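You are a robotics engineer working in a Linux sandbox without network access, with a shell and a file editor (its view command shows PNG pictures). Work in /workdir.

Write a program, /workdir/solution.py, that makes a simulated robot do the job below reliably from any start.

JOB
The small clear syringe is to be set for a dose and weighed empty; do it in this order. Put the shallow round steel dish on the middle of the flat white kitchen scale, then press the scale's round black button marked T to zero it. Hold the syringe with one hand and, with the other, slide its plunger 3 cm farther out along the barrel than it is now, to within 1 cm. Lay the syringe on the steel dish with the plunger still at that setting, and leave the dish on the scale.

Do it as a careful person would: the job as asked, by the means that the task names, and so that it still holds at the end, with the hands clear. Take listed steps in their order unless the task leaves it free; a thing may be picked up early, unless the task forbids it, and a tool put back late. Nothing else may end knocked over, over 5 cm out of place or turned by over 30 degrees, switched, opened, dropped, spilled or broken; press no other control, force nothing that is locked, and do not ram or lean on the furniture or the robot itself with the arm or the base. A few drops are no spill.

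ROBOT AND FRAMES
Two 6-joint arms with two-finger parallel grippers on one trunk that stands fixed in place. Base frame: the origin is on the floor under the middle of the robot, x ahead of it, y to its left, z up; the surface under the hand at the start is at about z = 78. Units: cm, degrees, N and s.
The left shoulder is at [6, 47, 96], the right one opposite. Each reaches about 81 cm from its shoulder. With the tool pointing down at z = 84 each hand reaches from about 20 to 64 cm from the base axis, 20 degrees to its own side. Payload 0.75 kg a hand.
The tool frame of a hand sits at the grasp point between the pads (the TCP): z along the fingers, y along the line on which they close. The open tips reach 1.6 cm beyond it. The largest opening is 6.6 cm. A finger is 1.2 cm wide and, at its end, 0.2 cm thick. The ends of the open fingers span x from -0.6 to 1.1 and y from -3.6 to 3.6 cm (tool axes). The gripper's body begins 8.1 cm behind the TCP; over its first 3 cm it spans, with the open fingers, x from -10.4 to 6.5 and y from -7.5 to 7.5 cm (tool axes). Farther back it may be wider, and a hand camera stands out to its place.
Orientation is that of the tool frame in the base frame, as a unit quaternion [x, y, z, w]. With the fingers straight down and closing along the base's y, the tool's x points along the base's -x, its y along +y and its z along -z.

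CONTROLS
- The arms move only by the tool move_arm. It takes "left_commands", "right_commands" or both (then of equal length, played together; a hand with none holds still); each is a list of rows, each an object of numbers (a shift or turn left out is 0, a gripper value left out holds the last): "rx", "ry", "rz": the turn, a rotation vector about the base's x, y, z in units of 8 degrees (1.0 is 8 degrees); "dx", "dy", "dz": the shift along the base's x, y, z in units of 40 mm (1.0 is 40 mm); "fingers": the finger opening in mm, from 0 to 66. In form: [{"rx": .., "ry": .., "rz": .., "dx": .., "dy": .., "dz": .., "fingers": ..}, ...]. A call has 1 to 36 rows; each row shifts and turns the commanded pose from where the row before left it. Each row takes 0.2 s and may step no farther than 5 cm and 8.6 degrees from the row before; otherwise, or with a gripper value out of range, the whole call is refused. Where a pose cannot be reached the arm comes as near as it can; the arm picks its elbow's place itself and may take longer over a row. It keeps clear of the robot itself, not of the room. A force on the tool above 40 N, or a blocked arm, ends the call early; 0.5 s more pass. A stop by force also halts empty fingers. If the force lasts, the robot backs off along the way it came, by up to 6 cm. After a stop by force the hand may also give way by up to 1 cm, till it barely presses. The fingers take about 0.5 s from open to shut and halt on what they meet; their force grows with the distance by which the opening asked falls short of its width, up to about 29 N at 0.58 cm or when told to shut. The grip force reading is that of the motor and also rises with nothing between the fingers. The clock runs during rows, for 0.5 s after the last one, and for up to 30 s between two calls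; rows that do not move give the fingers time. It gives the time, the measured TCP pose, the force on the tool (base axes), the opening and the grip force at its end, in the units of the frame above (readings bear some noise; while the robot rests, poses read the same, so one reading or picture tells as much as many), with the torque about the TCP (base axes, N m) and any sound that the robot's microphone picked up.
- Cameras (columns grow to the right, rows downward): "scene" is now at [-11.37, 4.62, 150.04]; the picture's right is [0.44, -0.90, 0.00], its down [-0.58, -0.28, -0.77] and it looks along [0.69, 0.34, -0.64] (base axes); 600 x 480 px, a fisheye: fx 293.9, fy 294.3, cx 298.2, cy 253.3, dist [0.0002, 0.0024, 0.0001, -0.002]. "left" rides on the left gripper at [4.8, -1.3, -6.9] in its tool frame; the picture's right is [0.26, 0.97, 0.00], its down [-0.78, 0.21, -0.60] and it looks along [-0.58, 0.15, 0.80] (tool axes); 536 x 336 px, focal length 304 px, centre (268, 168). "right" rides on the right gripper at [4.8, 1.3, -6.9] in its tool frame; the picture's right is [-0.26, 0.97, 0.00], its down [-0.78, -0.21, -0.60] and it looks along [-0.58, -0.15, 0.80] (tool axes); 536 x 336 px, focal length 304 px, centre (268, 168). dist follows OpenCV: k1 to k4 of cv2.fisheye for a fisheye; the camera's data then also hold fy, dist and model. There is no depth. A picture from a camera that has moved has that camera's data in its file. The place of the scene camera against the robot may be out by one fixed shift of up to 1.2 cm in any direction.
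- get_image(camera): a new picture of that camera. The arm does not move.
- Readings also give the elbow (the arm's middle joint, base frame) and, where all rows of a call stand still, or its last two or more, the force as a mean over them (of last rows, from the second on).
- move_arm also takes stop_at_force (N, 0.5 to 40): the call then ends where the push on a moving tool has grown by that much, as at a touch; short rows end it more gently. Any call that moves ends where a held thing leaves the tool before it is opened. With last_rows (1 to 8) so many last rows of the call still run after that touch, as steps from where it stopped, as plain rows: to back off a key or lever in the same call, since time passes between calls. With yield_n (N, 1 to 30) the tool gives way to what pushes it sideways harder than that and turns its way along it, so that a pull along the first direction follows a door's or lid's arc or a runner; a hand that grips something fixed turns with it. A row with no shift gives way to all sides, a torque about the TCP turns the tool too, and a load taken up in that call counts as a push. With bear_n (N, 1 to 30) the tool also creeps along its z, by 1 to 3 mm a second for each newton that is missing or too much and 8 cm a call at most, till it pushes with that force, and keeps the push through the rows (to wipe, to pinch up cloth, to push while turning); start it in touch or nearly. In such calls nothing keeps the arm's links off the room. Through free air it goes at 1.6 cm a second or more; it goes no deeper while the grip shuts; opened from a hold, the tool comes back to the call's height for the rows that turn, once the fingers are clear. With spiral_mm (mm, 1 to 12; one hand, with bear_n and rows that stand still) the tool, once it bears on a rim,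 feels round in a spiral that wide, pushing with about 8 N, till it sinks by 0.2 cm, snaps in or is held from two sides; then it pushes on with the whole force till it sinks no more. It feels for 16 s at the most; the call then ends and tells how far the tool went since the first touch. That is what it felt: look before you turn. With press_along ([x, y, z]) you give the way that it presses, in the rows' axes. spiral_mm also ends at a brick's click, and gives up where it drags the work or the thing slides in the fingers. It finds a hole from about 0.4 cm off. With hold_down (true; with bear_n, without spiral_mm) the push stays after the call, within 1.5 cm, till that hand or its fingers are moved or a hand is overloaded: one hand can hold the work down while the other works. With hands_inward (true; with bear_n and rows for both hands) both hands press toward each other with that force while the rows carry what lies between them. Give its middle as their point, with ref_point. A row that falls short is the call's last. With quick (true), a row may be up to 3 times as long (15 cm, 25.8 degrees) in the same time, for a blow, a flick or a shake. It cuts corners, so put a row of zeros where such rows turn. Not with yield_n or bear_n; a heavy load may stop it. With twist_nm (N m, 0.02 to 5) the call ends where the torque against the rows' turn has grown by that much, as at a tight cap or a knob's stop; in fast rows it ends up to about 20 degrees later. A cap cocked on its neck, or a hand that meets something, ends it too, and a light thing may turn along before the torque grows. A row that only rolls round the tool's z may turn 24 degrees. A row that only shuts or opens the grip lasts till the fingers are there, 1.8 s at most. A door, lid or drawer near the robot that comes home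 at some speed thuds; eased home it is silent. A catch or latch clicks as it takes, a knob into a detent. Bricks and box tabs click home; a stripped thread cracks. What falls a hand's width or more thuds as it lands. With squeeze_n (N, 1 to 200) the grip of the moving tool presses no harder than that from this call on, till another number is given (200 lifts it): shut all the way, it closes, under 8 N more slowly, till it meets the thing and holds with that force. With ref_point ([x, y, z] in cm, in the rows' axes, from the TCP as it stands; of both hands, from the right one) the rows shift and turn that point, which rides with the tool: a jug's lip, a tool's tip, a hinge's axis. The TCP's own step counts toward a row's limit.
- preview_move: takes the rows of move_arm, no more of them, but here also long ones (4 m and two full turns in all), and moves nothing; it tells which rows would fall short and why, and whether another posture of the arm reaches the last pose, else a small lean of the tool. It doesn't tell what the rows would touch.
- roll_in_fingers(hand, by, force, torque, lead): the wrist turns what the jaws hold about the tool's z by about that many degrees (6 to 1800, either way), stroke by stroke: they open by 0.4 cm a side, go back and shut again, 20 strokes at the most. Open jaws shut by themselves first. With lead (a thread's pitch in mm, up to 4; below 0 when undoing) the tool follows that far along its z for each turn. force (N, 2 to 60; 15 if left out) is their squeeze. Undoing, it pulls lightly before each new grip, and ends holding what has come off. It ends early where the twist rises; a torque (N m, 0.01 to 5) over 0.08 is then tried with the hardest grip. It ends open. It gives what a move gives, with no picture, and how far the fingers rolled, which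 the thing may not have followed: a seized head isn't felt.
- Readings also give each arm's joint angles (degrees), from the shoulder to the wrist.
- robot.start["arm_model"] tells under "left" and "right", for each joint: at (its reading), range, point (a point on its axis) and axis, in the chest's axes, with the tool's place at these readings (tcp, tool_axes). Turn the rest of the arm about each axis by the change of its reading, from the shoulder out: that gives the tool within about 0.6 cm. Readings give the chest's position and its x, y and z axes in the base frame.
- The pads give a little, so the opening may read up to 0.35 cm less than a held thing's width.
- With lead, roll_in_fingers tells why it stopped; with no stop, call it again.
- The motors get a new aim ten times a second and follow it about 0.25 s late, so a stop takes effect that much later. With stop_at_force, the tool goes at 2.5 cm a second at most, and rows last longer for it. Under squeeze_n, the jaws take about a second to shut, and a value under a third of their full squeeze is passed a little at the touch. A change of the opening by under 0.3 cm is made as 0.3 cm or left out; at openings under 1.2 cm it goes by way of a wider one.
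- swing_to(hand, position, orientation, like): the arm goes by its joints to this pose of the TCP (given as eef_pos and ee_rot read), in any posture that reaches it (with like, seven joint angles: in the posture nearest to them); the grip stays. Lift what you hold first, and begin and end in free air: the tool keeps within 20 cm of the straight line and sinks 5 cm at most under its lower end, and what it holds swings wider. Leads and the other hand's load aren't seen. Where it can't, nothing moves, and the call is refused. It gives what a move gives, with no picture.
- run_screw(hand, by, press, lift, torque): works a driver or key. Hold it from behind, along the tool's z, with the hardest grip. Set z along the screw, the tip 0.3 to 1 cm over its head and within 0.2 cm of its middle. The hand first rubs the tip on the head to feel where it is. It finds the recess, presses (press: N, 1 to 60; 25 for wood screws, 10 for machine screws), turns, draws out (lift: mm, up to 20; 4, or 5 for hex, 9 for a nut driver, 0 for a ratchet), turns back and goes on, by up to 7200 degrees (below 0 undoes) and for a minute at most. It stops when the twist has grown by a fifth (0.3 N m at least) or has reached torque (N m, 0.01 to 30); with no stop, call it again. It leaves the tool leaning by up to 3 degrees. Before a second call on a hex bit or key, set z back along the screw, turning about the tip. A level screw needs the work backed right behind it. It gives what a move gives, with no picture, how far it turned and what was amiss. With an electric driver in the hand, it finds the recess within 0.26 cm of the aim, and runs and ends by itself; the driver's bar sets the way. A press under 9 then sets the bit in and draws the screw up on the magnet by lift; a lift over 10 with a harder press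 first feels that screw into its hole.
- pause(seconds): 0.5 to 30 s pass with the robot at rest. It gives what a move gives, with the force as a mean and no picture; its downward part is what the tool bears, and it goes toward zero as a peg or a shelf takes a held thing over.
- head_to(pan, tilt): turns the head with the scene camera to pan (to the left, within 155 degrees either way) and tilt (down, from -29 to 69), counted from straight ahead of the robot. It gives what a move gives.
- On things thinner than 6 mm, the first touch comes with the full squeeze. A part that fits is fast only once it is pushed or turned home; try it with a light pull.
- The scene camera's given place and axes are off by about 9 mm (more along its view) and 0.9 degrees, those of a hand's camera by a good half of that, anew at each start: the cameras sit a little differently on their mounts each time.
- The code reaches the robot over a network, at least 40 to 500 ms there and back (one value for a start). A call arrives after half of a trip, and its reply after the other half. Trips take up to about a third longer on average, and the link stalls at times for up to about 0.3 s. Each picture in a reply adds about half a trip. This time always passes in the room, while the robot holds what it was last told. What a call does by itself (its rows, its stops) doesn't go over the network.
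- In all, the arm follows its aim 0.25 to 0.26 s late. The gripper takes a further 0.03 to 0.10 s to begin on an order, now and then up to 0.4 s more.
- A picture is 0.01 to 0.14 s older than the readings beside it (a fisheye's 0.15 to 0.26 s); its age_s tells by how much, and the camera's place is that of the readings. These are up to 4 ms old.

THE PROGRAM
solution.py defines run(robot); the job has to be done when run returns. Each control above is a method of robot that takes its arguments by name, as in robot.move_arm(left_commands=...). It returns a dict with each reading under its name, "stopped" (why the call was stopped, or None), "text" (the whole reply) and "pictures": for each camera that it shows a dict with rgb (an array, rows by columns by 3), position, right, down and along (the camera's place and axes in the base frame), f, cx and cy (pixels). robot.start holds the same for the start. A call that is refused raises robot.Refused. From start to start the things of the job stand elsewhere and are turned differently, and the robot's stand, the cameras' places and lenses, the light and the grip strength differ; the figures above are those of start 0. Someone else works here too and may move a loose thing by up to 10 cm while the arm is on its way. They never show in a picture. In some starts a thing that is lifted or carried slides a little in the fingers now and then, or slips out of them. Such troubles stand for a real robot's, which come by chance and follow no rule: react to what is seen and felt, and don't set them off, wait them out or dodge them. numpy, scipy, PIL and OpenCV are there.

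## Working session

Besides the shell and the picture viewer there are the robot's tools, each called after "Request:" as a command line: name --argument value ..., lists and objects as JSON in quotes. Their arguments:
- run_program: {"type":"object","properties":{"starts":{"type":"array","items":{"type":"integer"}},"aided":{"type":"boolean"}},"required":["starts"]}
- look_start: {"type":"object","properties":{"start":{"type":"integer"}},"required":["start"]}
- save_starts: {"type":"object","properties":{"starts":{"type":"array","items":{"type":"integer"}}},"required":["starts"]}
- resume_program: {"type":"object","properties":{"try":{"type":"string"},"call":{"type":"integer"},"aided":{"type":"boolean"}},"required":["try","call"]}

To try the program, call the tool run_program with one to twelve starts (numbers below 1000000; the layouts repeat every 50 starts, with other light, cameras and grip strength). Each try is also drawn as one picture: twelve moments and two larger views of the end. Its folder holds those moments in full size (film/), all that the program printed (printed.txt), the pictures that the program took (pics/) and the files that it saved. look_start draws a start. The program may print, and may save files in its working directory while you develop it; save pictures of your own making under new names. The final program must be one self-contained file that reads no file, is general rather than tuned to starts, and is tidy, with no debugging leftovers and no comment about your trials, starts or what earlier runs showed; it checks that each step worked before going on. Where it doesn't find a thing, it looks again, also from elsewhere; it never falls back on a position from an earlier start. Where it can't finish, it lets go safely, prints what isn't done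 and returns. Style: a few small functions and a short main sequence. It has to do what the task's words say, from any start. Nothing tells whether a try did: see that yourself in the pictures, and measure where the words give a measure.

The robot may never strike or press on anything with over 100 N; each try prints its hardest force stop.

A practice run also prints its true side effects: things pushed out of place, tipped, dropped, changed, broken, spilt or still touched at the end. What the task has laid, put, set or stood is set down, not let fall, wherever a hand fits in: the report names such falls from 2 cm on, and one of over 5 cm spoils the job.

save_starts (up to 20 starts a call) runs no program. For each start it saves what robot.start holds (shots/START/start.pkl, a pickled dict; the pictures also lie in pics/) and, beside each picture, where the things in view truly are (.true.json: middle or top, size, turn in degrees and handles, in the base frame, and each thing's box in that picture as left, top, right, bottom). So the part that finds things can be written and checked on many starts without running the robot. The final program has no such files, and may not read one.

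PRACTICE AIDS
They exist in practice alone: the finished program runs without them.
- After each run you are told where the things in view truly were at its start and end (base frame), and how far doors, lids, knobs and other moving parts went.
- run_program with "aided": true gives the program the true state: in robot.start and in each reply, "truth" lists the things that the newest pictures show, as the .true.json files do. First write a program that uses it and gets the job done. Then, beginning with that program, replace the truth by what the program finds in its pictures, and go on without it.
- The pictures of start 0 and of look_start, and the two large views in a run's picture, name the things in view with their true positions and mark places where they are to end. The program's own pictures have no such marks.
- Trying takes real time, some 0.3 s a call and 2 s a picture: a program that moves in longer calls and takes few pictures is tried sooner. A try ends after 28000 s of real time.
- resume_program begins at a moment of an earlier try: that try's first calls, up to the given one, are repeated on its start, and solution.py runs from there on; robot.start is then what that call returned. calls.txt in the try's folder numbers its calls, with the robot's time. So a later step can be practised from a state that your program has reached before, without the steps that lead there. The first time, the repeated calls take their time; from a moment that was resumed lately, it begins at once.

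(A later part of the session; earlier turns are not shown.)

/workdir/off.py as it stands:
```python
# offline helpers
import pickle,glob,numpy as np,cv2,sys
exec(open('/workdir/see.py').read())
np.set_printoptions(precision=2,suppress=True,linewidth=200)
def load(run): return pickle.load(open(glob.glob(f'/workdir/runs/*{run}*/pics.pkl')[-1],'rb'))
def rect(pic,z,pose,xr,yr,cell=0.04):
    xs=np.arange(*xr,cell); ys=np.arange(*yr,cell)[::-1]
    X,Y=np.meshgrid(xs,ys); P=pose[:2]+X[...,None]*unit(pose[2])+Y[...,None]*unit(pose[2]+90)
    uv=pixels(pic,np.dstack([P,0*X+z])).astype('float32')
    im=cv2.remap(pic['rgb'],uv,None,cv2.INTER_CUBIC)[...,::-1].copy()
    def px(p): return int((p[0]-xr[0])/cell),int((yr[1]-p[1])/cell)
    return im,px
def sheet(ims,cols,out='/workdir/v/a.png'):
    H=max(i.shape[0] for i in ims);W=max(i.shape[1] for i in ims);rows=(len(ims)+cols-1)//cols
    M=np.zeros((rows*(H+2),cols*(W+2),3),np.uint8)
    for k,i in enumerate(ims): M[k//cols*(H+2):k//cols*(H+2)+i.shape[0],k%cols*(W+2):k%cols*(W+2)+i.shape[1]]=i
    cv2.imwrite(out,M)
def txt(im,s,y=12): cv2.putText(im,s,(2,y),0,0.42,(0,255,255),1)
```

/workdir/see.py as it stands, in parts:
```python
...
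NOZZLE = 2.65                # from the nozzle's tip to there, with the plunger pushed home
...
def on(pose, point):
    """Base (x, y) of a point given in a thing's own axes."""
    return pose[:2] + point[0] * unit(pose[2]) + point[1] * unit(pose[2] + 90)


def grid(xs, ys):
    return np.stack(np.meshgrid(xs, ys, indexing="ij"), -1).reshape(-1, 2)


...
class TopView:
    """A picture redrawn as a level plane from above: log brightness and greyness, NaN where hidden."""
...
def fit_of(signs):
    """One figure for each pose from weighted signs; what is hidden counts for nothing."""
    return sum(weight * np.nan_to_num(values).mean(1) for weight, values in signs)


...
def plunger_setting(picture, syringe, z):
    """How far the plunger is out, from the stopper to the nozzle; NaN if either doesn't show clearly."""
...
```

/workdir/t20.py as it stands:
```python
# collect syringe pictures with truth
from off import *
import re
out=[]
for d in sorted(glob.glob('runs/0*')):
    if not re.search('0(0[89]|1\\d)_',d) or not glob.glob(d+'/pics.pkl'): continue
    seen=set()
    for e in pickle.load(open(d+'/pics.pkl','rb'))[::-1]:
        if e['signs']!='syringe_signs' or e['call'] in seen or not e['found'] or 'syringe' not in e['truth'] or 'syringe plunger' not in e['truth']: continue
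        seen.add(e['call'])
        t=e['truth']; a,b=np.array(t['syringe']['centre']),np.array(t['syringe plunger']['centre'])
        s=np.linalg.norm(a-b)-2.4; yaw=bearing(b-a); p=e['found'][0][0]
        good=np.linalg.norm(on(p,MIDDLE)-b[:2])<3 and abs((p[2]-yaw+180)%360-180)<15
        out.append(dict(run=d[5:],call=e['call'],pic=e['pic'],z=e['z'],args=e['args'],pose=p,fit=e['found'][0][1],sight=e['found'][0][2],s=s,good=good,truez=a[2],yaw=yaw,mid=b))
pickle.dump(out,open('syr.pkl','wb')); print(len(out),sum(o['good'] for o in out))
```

Request:
run_program --starts '[50,52,54,56,62,65,82,88]' --aided true

```text
start 50: the program ran to its end; ended at 361 s after 292 calls; force stops 0; side effects: none; picture: runs/016_start50/film.png
truly, at the start (base frame, cm): screw dish middle [27.7, -7.6, 79.2], turned 40.0 degrees; kitchen scale pan top [40.0, 10.2, 79.8], turned 180.0 degrees; kitchen scale tare button middle [34.5, 20.6, 79.9], slid to -0.0 (shut 0.0, open 0.2); syringe middle [47.5, -12.9, 78.8], turned 103.0 degrees; syringe plunger middle [46.7, -9.5, 78.9], slid to 1.0 (shut 0.0, open 5.4); torch switch middle [61.3, -11.4, 81.6], slid to -0.0 (shut 0.0, open 0.6); pocket torch middle [62.2, -11.1, 79.7], turned 20.0 degrees; blue screwdriver middle [63.8, -25.6, 78.7], turned -172.0 degrees; kitchen scale middle [40.0, 12.0, 78.9], turned 180.0 degrees; espresso cup middle [58.0, 5.0, 80.8], turned -160.0 degrees; striped mug middle [53.6, -40.9, 82.5], turned -149.0 degrees; flat brush middle [60.9, -32.6, 78.4], turned -170.0 degrees; grey screwdriver middle [74.9, -23.0, 79.1], turned -178.0 degrees; lid middle [75.0, 0.0, 93.3], turned -100.0 degrees; espresso cup middle [66.0, 10.0, 80.8], turned -90.0 degrees; descaler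 bottle middle [75.0, 0.0, 85.9], turned -100.0 degrees
truly, at the end (base frame, cm): screw dish middle [40.2, 11.3, 81.0], turned 65.0 degrees; kitchen scale pan top [40.0, 10.2, 79.8], turned -180.0 degrees; kitchen scale tare button middle [34.5, 20.6, 79.9], slid to -0.0 (shut 0.0, open 0.2); syringe middle [40.0, 12.7, 82.9], turned -84.0 degrees; syringe plunger middle [40.7, 6.6, 82.6], slid to 3.72 (shut 0.0, open 5.4); striped mug middle [53.6, -40.9, 82.5], turned -149.0 degrees; kitchen scale middle [40.0, 12.0, 78.9], turned -180.0 degrees; drip grid middle [41.0, -59.9, 81.3], turned -180.0 degrees; casing screw middle [55.7, 28.7, 78.2], turned -20.0 degrees; pliers middle [55.2, 39.2, 78.8], turned 158.0 degrees; hex key middle [50.5, 56.5, 78.2], turned -65.0 degrees; casing screw middle [58.6, 26.9, 78.2], turned -125.0 degrees; drip tray middle [50.3, -61.2, 80.5], slid to 11.5 (shut 0.0, open 23.0); flat brush middle [60.9, -32.6, 78.4], turned -170.0 degrees; casing screw middle [62.1, 29.3, 78.2], turned -80.0 degrees; flat screwdriver middle [58.0, 49.5, 79.5], turned -163.0 degrees
truly, parts that move: kitchen scale tare button slides from 0 (shut) to 2 (open) mm: -0 at the start, -0 to 2 on the way, -0 at the end; syringe plunger slides from 0 (shut) to 54 (open) mm: 10 at the start, 9.6 to 37.2 on the way, 37.2 at the end; torch switch slides from 0 (shut) to 6 (open) mm: -0 at the start, -0 to -0 on the way, -0 at the end; cup size dial turns from 0 (shut) to 120 (open) degrees: 0 at the start, 0 to 0 on the way, 0 at the end; drip tray slides from 0 (shut) to 230 (open) mm: 115 at the start, 115 to 115 on the way, 115 at the end; aroma dial turns from 0 (shut) to 120 (open) degrees: 0 at the start, 0 to 0 on the way, 0 at the end
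Done.
calls 292 pics 58 time 360.6

start 52: the program ran to its end; ended at 417 s after 323 calls; force stops 0; side effects: none; picture: runs/016_start52/film.png
truly, at the start (base frame, cm): screw dish middle [31.3, -4.0, 79.2], turned 180.0 degrees; kitchen scale pan top [45.0, 15.2, 79.8], turned 180.0 degrees; kitchen scale tare button middle [39.5, 25.6, 79.9], slid to -0.0 (shut 0.0, open 0.2); syringe middle [41.2, -15.5, 78.8], turned 110.0 degrees; syringe plunger middle [40.1, -12.3, 78.9], slid to 1.0 (shut 0.0, open 5.4); kitchen scale middle [45.0, 17.0, 78.9], turned 180.0 degrees; espresso cup middle [63.0, 10.0, 80.8], turned -160.0 degrees; casing screw middle [60.7, 33.7, 78.2], turned -20.0 degrees; casing screw middle [63.6, 31.9, 78.2], turned -125.0 degrees; espresso cup middle [71.0, 15.0, 80.8], turned -90.0 degrees; casing screw middle [67.1, 34.2, 78.2], turned -80.0 degrees; torch switch middle [66.3, -6.5, 81.6], slid to -0.0 (shut 0.0, open 0.6); pliers middle [60.2, 44.2, 78.8], turned 158.0 degrees; casing screw middle [69.3, 32.7, 78.2], turned -160.0 degrees; striped mug middle [58.6, -35.9, 82.5], turned -149.0 degrees; pocket torch middle [67.2, -6.1, 79.7], turned 20.0 degrees
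truly, at the end (base frame, cm): screw dish middle [44.8, 15.5, 81.0], turned -155.0 degrees; kitchen scale pan top [45.0, 15.2, 79.8], turned 180.0 degrees; kitchen scale tare button middle [39.5, 25.6, 79.9], slid to -0.0 (shut 0.0, open 0.2); syringe middle [44.6, 17.4, 82.9], turned -86.0 degrees; syringe plunger middle [45.1, 11.0, 82.7], slid to 4.02 (shut 0.0, open 5.4); cup size dial middle [56.8, -47.5, 105.6], turned to 0.0 degrees (shut 0.0, open 120.0); drip grid middle [46.0, -54.9, 81.3], turned 180.0 degrees; kitchen scale middle [45.0, 17.0, 78.9], turned 180.0 degrees; coffee spout middle [54.2, -55.6, 92.6], slid to 0.0 (shut 0.0, open 1.2); striped mug middle [58.6, -35.9, 82.5], turned -149.0 degrees; casing screw middle [60.7, 33.7, 78.2], turned -20.0 degrees; drip tray middle [55.2, -56.3, 80.5], slid to 11.5 (shut 0.0, open 23.0); pliers middle [60.2, 44.2, 78.8], turned 158.0 degrees; casing screw middle [63.6, 31.9, 78.2], turned -125.0 degrees; grounds box middle [59.0, -57.4, 83.3], turned 180.0 degrees; casing screw middle [67.1, 34.2, 78.2], turned -80.0 degrees
truly, parts that move: kitchen scale tare button slides from 0 (shut) to 2 (open) mm: -0 at the start, -0 to 2 on the way, -0 at the end; syringe plunger slides from 0 (shut) to 54 (open) mm: 10 at the start, 10 to 40.2 on the way, 40.2 at the end; torch switch slides from 0 (shut) to 6 (open) mm: -0 at the start, -0 to -0 on the way, -0 at the end; cup size dial turns from 0 (shut) to 120 (open) degrees: 0 at the start, 0 to 0 on the way, 0 at the end; coffee spout slides from 0 (shut) to 12 (open) mm: 0 at the start, 0 to 0 on the way, 0 at the end; drip tray slides from 0 (shut) to 230 (open) mm: 115 at the start, 115 to 115 on the way, 115 at the end; aroma dial turns from 0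 (shut) to 120 (open) degrees: 0 at the start, 0 to 0 on the way, 0 at the end
Setback: the plunger's setting can't be seen
Done.
calls 323 pics 74 time 417.4

start 54: the program ran to its end; ended at 507 s after 324 calls; force stops 0; side effects: none; picture: runs/016_start54/film.png
truly, at the start (base frame, cm): screw dish middle [37.4, -11.1, 79.2], turned -52.0 degrees; kitchen scale pan top [45.0, 10.2, 79.8], turned 180.0 degrees; kitchen scale tare button middle [39.5, 20.6, 79.9], slid to -0.0 (shut 0.0, open 0.2); syringe middle [51.8, -13.3, 78.8], turned -6.0 degrees; syringe plunger middle [55.2, -13.7, 78.9], slid to 1.0 (shut 0.0, open 5.4); kitchen scale middle [45.0, 12.0, 78.9], turned 180.0 degrees; torch switch middle [66.3, -11.5, 81.6], slid to -0.0 (shut 0.0, open 0.6); pocket torch middle [67.2, -11.1, 79.7], turned 20.0 degrees; blue screwdriver middle [68.7, -25.6, 78.7], turned -172.0 degrees; espresso cup middle [63.0, 5.0, 80.8], turned -160.0 degrees; striped mug middle [58.6, -40.9, 82.5], turned -149.0 degrees; flat brush middle [65.8, -32.7, 78.4], turned -170.0 degrees
truly, at the end (base frame, cm): screw dish middle [44.2, 9.7, 81.0], turned -32.0 degrees; kitchen scale pan top [45.0, 10.2, 79.8], turned 180.0 degrees; kitchen scale tare button middle [39.5, 20.6, 79.9], slid to -0.0 (shut 0.0, open 0.2); syringe middle [44.3, 11.1, 82.9], turned -90.0 degrees; syringe plunger middle [44.4, 4.7, 82.6], slid to 3.98 (shut 0.0, open 5.4); cup size dial middle [56.8, -52.5, 105.6], turned to 0.0 degrees (shut 0.0, open 120.0); drip grid middle [46.0, -59.9, 81.3], turned 180.0 degrees; kitchen scale middle [45.0, 12.0, 78.9], turned 180.0 degrees; striped mug middle [58.6, -40.9, 82.5], turned -149.0 degrees; pliers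 middle [60.2, 39.2, 78.8], turned 158.0 degrees; drip tray middle [55.2, -61.3, 80.5], slid to 11.5 (shut 0.0, open 23.0); casing screw middle [63.6, 26.9, 78.2], turned -125.0 degrees; flat brush middle [65.8, -32.7, 78.4], turned -170.0 degrees; blue screwdriver middle [68.7, -25.6, 78.7], turned -172.0 degrees; flat screwdriver middle [63.0, 49.5, 79.5], turned -163.0 degrees; grounds box middle [59.0, -62.4, 83.3], turned 180.0 degrees
truly, parts that move: kitchen scale tare button slides from 0 (shut) to 2 (open) mm: -0 at the start, -0 to 2 on the way, -0 at the end; syringe plunger slides from 0 (shut) to 54 (open) mm: 10 at the start, 9.7 to 39.8 on the way, 39.8 at the end; torch switch slides from 0 (shut) to 6 (open) mm: -0 at the start, -0 to -0 on the way, -0 at the end; cup size dial turns from 0 (shut) to 120 (open) degrees: 0 at the start, 0 to 0 on the way, 0 at the end; power key slides from 0 (shut) to 2 (open) mm: -0 at the start, -0 to -0 on the way, -0 at the end; coffee key slides from 0 (shut) to 2 (open) mm: -0 at the start, -0 to -0 on the way, -0 at the end; rinse key slides from 0 (shut) to 2 (open) mm: -0 at the start, -0 to -0 on the way, -0 at the end; drip tray slides from 0 (shut) to 230 (open) mm: 115 at the start, 115 to 115 on the way, 115 at the end
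Done.
calls 324 pics 58 time 507.3

start 56: the program ran to its end; ended at 409 s after 274 calls; force stops 0; side effects: none; picture: runs/016_start56/film.png
truly, at the start (base frame, cm): screw dish middle [27.5, -7.4, 79.2], turned 118.0 degrees; kitchen scale pan top [40.0, 15.2, 79.8], turned 180.0 degrees; kitchen scale tare button middle [34.5, 25.6, 79.9], slid to -0.0 (shut 0.0, open 0.2); syringe middle [39.9, -14.7, 78.8], turned 68.0 degrees; syringe plunger middle [41.1, -11.5, 78.9], slid to 1.0 (shut 0.0, open 5.4); kitchen scale middle [40.0, 17.0, 78.9], turned 180.0 degrees; striped mug middle [53.6, -35.9, 82.5], turned -149.0 degrees; torch switch middle [61.3, -6.5, 81.6], slid to -0.0 (shut 0.0, open 0.6); blue screwdriver middle [63.7, -20.6, 78.7], turned -172.0 degrees; pocket torch middle [62.2, -6.1, 79.7], turned 20.0 degrees; flat brush middle [60.8, -27.7, 78.4], turned -170.0 degrees; espresso cup middle [58.0, 10.0, 80.8], turned -160.0 degrees; grey screwdriver middle [74.9, -18.0, 79.1], turned -178.0 degrees
truly, at the end (base frame, cm): screw dish middle [39.1, 15.1, 81.0], turned 146.0 degrees; kitchen scale pan top [40.0, 15.2, 79.8], turned 180.0 degrees; kitchen scale tare button middle [34.5, 25.6, 79.9], slid to -0.0 (shut 0.0, open 0.2); syringe middle [39.0, 16.8, 82.9], turned -88.0 degrees; syringe plunger middle [39.1, 10.4, 82.6], slid to 4.04 (shut 0.0, open 5.4); cup size dial middle [51.8, -47.5, 105.6], turned to 0.0 degrees (shut 0.0, open 120.0); drip grid middle [41.0, -54.9, 81.3], turned 180.0 degrees; kitchen scale middle [40.0, 17.0, 78.9], turned 180.0 degrees; striped mug middle [53.6, -35.9, 82.5], turned -149.0 degrees; casing screw middle [55.7, 33.7, 78.2], turned -20.0 degrees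; drip tray middle [50.2, -56.2, 80.5], slid to 11.5 (shut 0.0, open 23.0); pliers middle [55.2, 44.2, 78.8], turned 158.0 degrees; casing screw middle [58.6, 31.9, 78.2], turned -125.0 degrees; grounds box middle [54.0, -57.4, 83.3], turned 180.0 degrees; hex key middle [50.5, 61.5, 78.2], turned -65.0 degrees; casing screw middle [62.1, 34.2, 78.2], turned -80.0 degrees
truly, parts that move: kitchen scale tare button slides from 0 (shut) to 2 (open) mm: -0 at the start, -0 to 2 on the way, -0 at the end; syringe plunger slides from 0 (shut) to 54 (open) mm: 10 at the start, 10 to 40.4 on the way, 40.4 at the end; torch switch slides from 0 (shut) to 6 (open) mm: -0 at the start, -0 to -0 on the way, -0 at the end; drip tray slides from 0 (shut) to 230 (open) mm: 115 at the start, 115 to 115 on the way, 115 at the end; aroma dial turns from 0 (shut) to 120 (open) degrees: 0 at the start, 0 to 0 on the way, 0 at the end; cup size dial turns from 0 (shut) to 120 (open) degrees: 0 at the start, 0 to 0 on the way, 0 at the end
Done.
calls 274 pics 56 time 408.8

start 62: the program ran to its end; ended at 380 s after 288 calls; force stops 0; side effects: none; picture: runs/016_start62/film.png
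truly, at the start (base frame, cm): screw dish middle [34.8, -15.7, 79.2], turned 160.0 degrees; kitchen scale pan top [50.0, 5.2, 79.8], turned 180.0 degrees; kitchen scale tare button middle [44.5, 15.6, 79.9], slid to -0.0 (shut 0.0, open 0.2); syringe middle [49.4, -20.3, 78.8], turned 38.0 degrees; syringe plunger middle [52.1, -18.2, 78.9], slid to 1.0 (shut 0.0, open 5.4); kitchen scale middle [50.0, 7.0, 78.9], turned 180.0 degrees; torch switch middle [71.3, -16.5, 81.6], slid to -0.0 (shut 0.0, open 0.6); pocket torch middle [72.2, -16.2, 79.7], turned 20.0 degrees; casing screw middle [65.7, 23.7, 78.2], turned -20.0 degrees; striped mug middle [63.6, -45.9, 82.5], turned -149.0 degrees; blue screwdriver middle [73.7, -30.6, 78.7], turned -172.0 degrees; espresso cup middle [68.0, 0.0, 80.8], turned -160.0 degrees; casing screw middle [68.6, 21.9, 78.2], turned -125.0 degrees; flat brush middle [70.8, -37.7, 78.4], turned -170.0 degrees
truly, at the end (base frame, cm): screw dish middle [50.4, 6.0, 81.0], turned 171.0 degrees; kitchen scale pan top [50.0, 5.2, 79.8], turned 180.0 degrees; kitchen scale tare button middle [44.5, 15.6, 79.9], slid to -0.0 (shut 0.0, open 0.2); syringe middle [50.4, 7.5, 82.9], turned -90.0 degrees; syringe plunger middle [50.4, 1.1, 82.6], slid to 4.01 (shut 0.0, open 5.4); cup size dial middle [61.8, -57.5, 105.6], turned to 0.0 degrees (shut 0.0, open 120.0); kitchen scale middle [50.0, 7.0, 78.9], turned 180.0 degrees; striped mug middle [63.6, -45.9, 82.5], turned -149.0 degrees; drip grid middle [50.9, -64.9, 81.3], turned 180.0 degrees; pliers middle [65.2, 34.2, 78.8], turned 158.0 degrees
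truly, parts that move: kitchen scale tare button slides from 0 (shut) to 2 (open) mm: -0 at the start, -0 to 2 on the way, -0 at the end; syringe plunger slides from 0 (shut) to 54 (open) mm: 10 at the start, 9.9 to 40.1 on the way, 40.1 at the end; torch switch slides from 0 (shut) to 6 (open) mm: -0 at the start, -0 to -0 on the way, -0 at the end; cup size dial turns from 0 (shut) to 120 (open) degrees: 0 at the start, 0 to 0 on the way, 0 at the end; power key slides from 0 (shut) to 2 (open) mm: -0 at the start, -0 to -0 on the way, -0 at the end; coffee spout slides from 0 (shut) to 12 (open) mm: 0 at the start, 0 to 0 on the way, 0 at the end; coffee key slides from 0 (shut) to 2 (open) mm: -0 at the start, -0 to -0 on the way, -0 at the end
Done.
calls 288 pics 54 time 379.5

start 65: the program ran to its end; ended at 618 s after 351 calls; force stops 0; side effects: none; picture: runs/016_start65/film.png
truly, at the start (base frame, cm): screw dish middle [24.2, -18.3, 79.2], turned -13.0 degrees; kitchen scale pan top [40.0, 5.2, 79.8], turned 180.0 degrees; kitchen scale tare button middle [34.5, 15.6, 79.9], slid to -0.0 (shut 0.0, open 0.2); syringe middle [38.2, -25.3, 78.8], turned 99.0 degrees; syringe plunger middle [37.7, -21.9, 78.9], slid to 1.0 (shut 0.0, open 5.4); kitchen scale middle [40.0, 7.0, 78.9], turned 180.0 degrees; cup size dial middle [51.8, -57.4, 105.6], turned to 0.0 degrees (shut 0.0, open 120.0); striped mug middle [53.6, -45.9, 82.5], turned -149.0 degrees; espresso cup middle [58.0, 0.0, 80.8], turned -160.0 degrees; blue screwdriver middle [63.8, -30.6, 78.7], turned -172.0 degrees; flat brush middle [60.9, -37.6, 78.4], turned -170.0 degrees; drip grid middle [41.0, -64.9, 81.3], turned -180.0 degrees; pocket torch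 middle [62.2, -16.1, 79.7], turned 20.0 degrees; espresso cup middle [66.0, 5.0, 80.8], turned -90.0 degrees; drip tray middle [50.3, -66.2, 80.5], slid to 11.5 (shut 0.0, open 23.0); grey screwdriver middle [74.9, -28.0, 79.1], turned -178.0 degrees
truly, at the end (base frame, cm): screw dish middle [39.3, 6.0, 81.0], turned 13.0 degrees; kitchen scale pan top [40.0, 5.2, 79.8], turned -180.0 degrees; kitchen scale tare button middle [34.5, 15.6, 79.9], slid to -0.0 (shut 0.0, open 0.2); syringe middle [39.2, 8.0, 82.9], turned -88.0 degrees; syringe plunger middle [39.4, 1.6, 82.7], slid to 3.97 (shut 0.0, open 5.4); striped mug middle [53.6, -45.9, 82.5], turned -149.0 degrees; hex key middle [50.5, 51.5, 78.2], turned -65.0 degrees; pliers middle [55.2, 34.2, 78.8], turned 158.0 degrees; coffee spout middle [49.2, -65.6, 92.6], slid to 0.0 (shut 0.0, open 1.2); drip grid middle [41.0, -64.9, 81.3], turned -180.0 degrees; kitchen scale middle [40.0, 7.0, 78.9], turned -180.0 degrees; blue screwdriver middle [63.8, -30.6, 78.7], turned -172.0 degrees; flat screwdriver middle [58.0, 44.5, 79.5], turned -163.0 degrees; flat brush middle [60.9, -37.6, 78.4], turned -170.0 degrees; casing screw middle [58.6, 21.9, 78.2], turned -125.0 degrees; casing screw middle [62.1, 24.3, 78.2], turned -80.0 degrees
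truly, parts that move: kitchen scale tare button slides from 0 (shut) to 2 (open) mm: -0 at the start, -0 to 2 on the way, -0 at the end; syringe plunger slides from 0 (shut) to 54 (open) mm: 10 at the start, 10 to 39.7 on the way, 39.7 at the end; cup size dial turns from 0 (shut) to 120 (open) degrees: 0 at the start, 0 to 0 on the way, 0 at the end; drip tray slides from 0 (shut) to 230 (open) mm: 115 at the start, 115 to 115 on the way, 115 at the end; torch switch slides from 0 (shut) to 6 (open) mm: -0 at the start, -0 to -0 on the way, -0 at the end; aroma dial turns from 0 (shut) to 120 (open) degrees: 0 at the start, 0 to 0 on the way, 0 at the end; coffee spout slides from 0 (shut) to 12 (open) mm: 0 at the start, 0 to 0 on the way, 0 at the end
Setback: the plunger's setting can't be seen
Done.
calls 351 pics 70 time 617.6

start 82: the program ran to its end; ended at 579 s after 421 calls; force stops 0; side effects: none; picture: runs/016_start82/film.png
truly, at the start (base frame, cm): screw dish middle [40.5, -1.1, 79.2], turned 10.0 degrees; kitchen scale pan top [50.0, 15.2, 79.8], turned 180.0 degrees; kitchen scale tare button middle [44.5, 25.6, 79.9], slid to -0.0 (shut 0.0, open 0.2); syringe middle [55.1, -4.4, 78.8], turned -125.0 degrees; syringe plunger middle [53.1, -7.2, 78.9], slid to 1.0 (shut 0.0, open 5.4); kitchen scale middle [50.0, 17.0, 78.9], turned 180.0 degrees; espresso cup middle [68.0, 10.0, 80.8], turned -160.0 degrees; torch switch middle [71.3, -6.5, 81.6], slid to -0.0 (shut 0.0, open 0.6); striped mug middle [63.6, -35.9, 82.5], turned -149.0 degrees; pocket torch middle [72.2, -6.2, 79.7], turned 20.0 degrees; blue screwdriver middle [73.7, -20.6, 78.7], turned -172.0 degrees
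truly, at the end (base frame, cm): screw dish middle [50.0, 15.8, 81.0], turned 28.0 degrees; kitchen scale pan top [50.0, 15.2, 79.8], turned 180.0 degrees; kitchen scale tare button middle [44.5, 25.6, 79.9], slid to -0.0 (shut 0.0, open 0.2); syringe middle [49.9, 18.0, 82.9], turned -88.0 degrees; syringe plunger middle [50.1, 11.2, 82.6], slid to 4.35 (shut 0.0, open 5.4); cup size dial middle [61.8, -47.5, 105.6], turned to 0.0 degrees (shut 0.0, open 120.0); drip grid middle [51.0, -54.9, 81.3], turned 180.0 degrees; kitchen scale middle [50.0, 17.0, 78.9], turned 180.0 degrees; striped mug middle [63.6, -35.9, 82.5], turned -149.0 degrees; drip tray middle [60.2, -56.3, 80.5], slid to 11.5 (shut 0.0, open 23.0); aroma dial middle [61.7, -63.5, 105.3], turned to 0.0 degrees (shut 0.0, open 120.0); pliers middle [65.2, 44.2, 78.8], turned 158.0 degrees; grounds box middle [64.0, -57.4, 83.3], turned 180.0 degrees
truly, parts that move: kitchen scale tare button slides from 0 (shut) to 2 (open) mm: -0 at the start, -0 to 2 on the way, -0 at the end; syringe plunger slides from 0 (shut) to 54 (open) mm: 10 at the start, 10 to 43.5 on the way, 43.5 at the end; torch switch slides from 0 (shut) to 6 (open) mm: -0 at the start, -0 to -0 on the way, -0 at the end; cup size dial turns from 0 (shut) to 120 (open) degrees: 0 at the start, 0 to 0 on the way, 0 at the end; power key slides from 0 (shut) to 2 (open) mm: -0 at the start, -0 to -0 on the way, -0 at the end; coffee key slides from 0 (shut) to 2 (open) mm: -0 at the start, -0 to -0 on the way, -0 at the end; rinse key slides from 0 (shut) to 2 (open) mm: -0 at the start, -0 to -0 on the way, -0 at the end; drip tray slides from 0 (shut) to 230 (open) mm: 115 at the start, 115 to 115 on the way, 115 at the end
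Setback: the plunger's setting can't be seen
Setback: the plunger's setting can't be seen
Setback: the plunger's setting can't be seen
Done.
calls 421 pics 98 time 578.5

start 88: the program ran to its end; ended at 405 s after 287 calls; force stops 0; side effects: none; picture: runs/016_start88/film.png
truly, at the start (base frame, cm): screw dish middle [28.9, -5.5, 79.2], turned -20.0 degrees; kitchen scale pan top [45.0, 15.2, 79.8], turned 180.0 degrees; kitchen scale tare button middle [39.5, 25.6, 79.9], slid to -0.0 (shut 0.0, open 0.2); syringe middle [43.7, -19.0, 78.8], turned 147.0 degrees; syringe plunger middle [40.8, -17.2, 78.9], slid to 1.0 (shut 0.0, open 5.4); kitchen scale middle [45.0, 17.0, 78.9], turned 180.0 degrees; espresso cup middle [63.0, 10.0, 80.8], turned -160.0 degrees; striped mug middle [58.6, -35.9, 82.5], turned -149.0 degrees; casing screw middle [60.7, 33.7, 78.2], turned -20.0 degrees; torch switch middle [66.3, -6.5, 81.6], slid to -0.0 (shut 0.0, open 0.6); espresso cup middle [71.0, 15.0, 80.8], turned -90.0 degrees; blue screwdriver middle [68.7, -20.6, 78.7], turned -172.0 degrees
truly, at the end (base frame, cm): screw dish middle [45.1, 15.2, 81.0], turned 11.0 degrees; kitchen scale pan top [45.0, 15.2, 79.8], turned 180.0 degrees; kitchen scale tare button middle [39.5, 25.6, 79.9], slid to -0.0 (shut 0.0, open 0.2); syringe middle [44.6, 17.5, 82.9], turned -89.0 degrees; syringe plunger middle [44.8, 10.9, 82.7], slid to 4.13 (shut 0.0, open 5.4); cup size dial middle [56.8, -47.5, 105.6], turned to 0.0 degrees (shut 0.0, open 120.0); kitchen scale middle [45.0, 17.0, 78.9], turned 180.0 degrees; drip grid middle [46.0, -54.9, 81.3], turned 180.0 degrees; striped mug middle [58.6, -35.9, 82.5], turned -149.0 degrees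; drip tray middle [55.2, -56.3, 80.5], slid to 11.5 (shut 0.0, open 23.0); aroma dial middle [56.7, -63.5, 105.3], turned to 0.0 degrees (shut 0.0, open 120.0); pliers middle [60.2, 44.2, 78.8], turned 158.0 degrees; casing screw middle [63.6, 31.9, 78.2], turned -125.0 degrees; grounds box middle [59.0, -57.4, 83.3], turned 180.0 degrees; hex key middle [55.5, 61.5, 78.2], turned -65.0 degrees; casing screw middle [67.1, 34.2, 78.2], turned -80.0 degrees
truly, parts that move: kitchen scale tare button slides from 0 (shut) to 2 (open) mm: -0 at the start, -0 to 2 on the way, -0 at the end; syringe plunger slides from 0 (shut) to 54 (open) mm: 10 at the start, 9.9 to 41.3 on the way, 41.3 at the end; torch switch slides from 0 (shut) to 6 (open) mm: -0 at the start, -0 to -0 on the way, -0 at the end; coffee spout slides from 0 (shut) to 12 (open) mm: 0 at the start, 0 to 0 on the way, 0 at the end; drip tray slides from 0 (shut) to 230 (open) mm: 115 at the start, 115 to 115 on the way, 115 at the end; cup size dial turns from 0 (shut) to 120 (open) degrees: 0 at the start, 0 to 0 on the way, 0 at the end; aroma dial turns from 0 (shut) to 120 (open) degrees: 0 at the start, 0 to 0 on the way, 0 at the end
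Done.
calls 287 pics 57 time 404.5
```

```bash
cd /workdir && sed -i "s/'0(0\[89\]|1\\\\\\\\d)_'/sys.argv[1]/" t20.py && grep -n "re.search" t20.py && python3 t20.py '016_' && cat > t27.py <<'E'
from off import *
from multiprocessing import Pool
D=[e for e in pickle.load(open('syr.pkl','rb')) if e['args'][1]==4][::-1]
def f(k):
    e=D[k]; picture,syringe,z=e['pic'],e['pose'],e['z']
    view=TopView(picture,z,syringe,12); out=[]
    for signs, alongs in ((stopper_signs, np.arange(-1, 1, 0.05)), (nozzle_signs, np.arange(-9, -2, 0.05))):
        poses = np.array([[*on(syringe, point), syringe[2]] for point in grid(alongs, np.arange(-0.5, 0.51, 0.1))])
        scores = fit_of(signs(view, poses)).reshape(len(alongs), -1).max(1)
        best = alongs[np.argmax(scores)]; out+=[best,scores.max(),scores[np.abs(alongs - best) > 0.6].max()]
    return [plunger_setting(picture,syringe,z)]+out
if __name__=='__main__':
    R=Pool(2).map(f,range(len(D))); pickle.dump(R,open('r27.pkl','wb'))
    rows={}
    for e,r in zip(D,R):
        kind='dish' if e['z']>82 else 'first' if e['s']<2 and e['mid'][0]>37.2 else 'st%d'%round(e['s'])
        c='x' if not e['good'] or e['fit']<0.57 else 'S' if r[2]<0.1+max(r[3],.45) else 'N' if np.isnan(r[0]) else ''
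        rows.setdefault((kind,e['run']),[]).append(c+('%+.1f'%(r[1]-r[4]-NOZZLE-e['s']) if c!='x' else ''))
    for k in sorted(rows): print(k[0],k[1][4:],' '.join(rows[k]))
E
OMP_NUM_THREADS=1 python3 t27.py
```

```text
6:    if not re.search(sys.argv[1],d) or not glob.glob(d+'/pics.pkl'): continue
289 267
dish start50 -0.0 +0.5 -0.0 +0.0 +0.2 +0.1 +0.0
dish start52 -0.0 -0.0 +0.0 +0.3 +0.1 +0.0
dish start54 +0.0 +0.0 x -0.1 -0.1 -0.0
dish start56 -0.0 +0.1 +0.1 +0.0 +0.0 -0.0
dish start62 -0.1 +0.1 +0.1 -0.1 +0.1 -0.0
dish start65 -0.1 +0.1 -0.1 N-0.1 +0.1 -0.1
dish start82 +0.1 +0.3 +0.1 +0.1 +0.1 +0.2
dish start88 -0.1 -0.1 -0.1 +0.2 +0.1 -0.1
first start50 -0.1 -0.1 -0.1 +0.0 +0.0 -0.1
first start52 +0.1 N+0.0 +0.1 N+0.1 N-1.3 +0.1 +0.1
first start54 +0.0 -0.0 +0.0 -0.1 +0.0 -0.0
first start56 +0.1 -0.1 +0.1 +0.1 +0.1 +0.0
first start62 +0.1 -0.0 -0.0 +0.0 +0.1 -0.0
first start65 -0.0 -0.1 -0.0 N-0.0 +0.1 -0.0
first start82 +0.3 +0.4 N+0.3 +0.5 N-1.1 +0.1
first start88 +0.1 +0.1 N-0.0 +0.0 +0.2 +0.1
st1 start50 N+0.0 N+0.0 N+0.1 +0.0 +0.1
st1 start52 N+0.1 N-0.0 N+0.1 +0.1 N+0.1 N+0.1 N+0.1 N-0.1 N+0.0 +0.1 +0.1 N+0.1 +0.1 N+0.1 N+0.0
st1 start54 -0.0 -0.0
st1 start56 N+0.1 -0.1 N+0.1 +0.0
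st1 start62 -0.0 -0.0
st1 start65 +0.0 -0.0
st1 start82 N+0.1 N+0.1 N+0.1 -0.1 N+0.1 N+0.1 N+0.1 N+0.1 N+0.1 -0.1 N+0.1 N+0.1 N+0.1 N+0.0 N+0.1 -0.1 N+0.1 N+0.1 N+0.1 +0.0 N+0.1 -0.0 N+0.1 -0.1 N+0.1 N+0.2
st1 start88 N-0.0 -0.1 N+0.0 -0.1
st4 start50 +0.2 +0.1 +0.1 +0.1 +0.1 +0.1
st4 start52 +0.3 -0.1 -4.1 -0.0 +0.2 +0.2 -3.9 +0.2
st4 start54 +0.0 -0.0 +0.0 +0.1 +0.1 +0.0
st4 start56 +0.1 +0.1 +0.1 +0.1 +0.1 +0.1
st4 start62 -0.1 -0.1 +0.1 -0.3 +0.1 -0.0
st4 start65 N-0.2 -0.2 N-4.0 N-0.2 N-4.3 N-0.1 -0.1 -0.1 +0.0 -0.2 +0.1 -0.0
st4 start82 -0.0 -5.0 N-0.0 N-3.8 -4.4 -0.0 +0.0 N-0.2 +0.1 -0.0
st4 start88 -0.0 -0.1 +0.0 -0.0 +0.0 +0.0
```

```bash
cd /workdir; ls; wc -l see.py act.py; cat build.sh
```

```text
__pycache__
act.py
act_old.py
act_v2.py
act_v3.py
act_v4.py
an1.py
an2.py
an3.py
an4.py
an5.py
build.sh
collect.py
dev.py
err.py
fault.py
fing.py
fing2.py
lg.py
map.pkl
mkmap.py
mont.py
mounts.pkl
off.py
pics
pnp.py
pv.py
r27.pkl
runs
sb.py
see.py
see_old.py
see_v2.py
see_v3.py
see_v4.py
shots
show.py
solution.py
start0
startposes.pkl
syr.pkl
syr_r.pkl
t1.py
t10.py
t11.py
t12.py
t13.py
t14.py
t15.py
t16.py
t17.py
t18.py
t19.py
t2.py
t20.py
t21.py
t22.py
t23.py
t24.py
t25.py
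t26.py
t27.py
t3.py
t4.py
t5.py
t6.py
t7.py
t8.py
t9.py
v
views.py
  339 see.py
  567 act.py
  906 total
#!/bin/sh
cd /workdir
if [ "$1" = final ]; then cat see.py act.py > solution.py; else cat see.py act.py dev.py > solution.py; fi
python3 -m py_compile solution.py && wc -l solution.py
```

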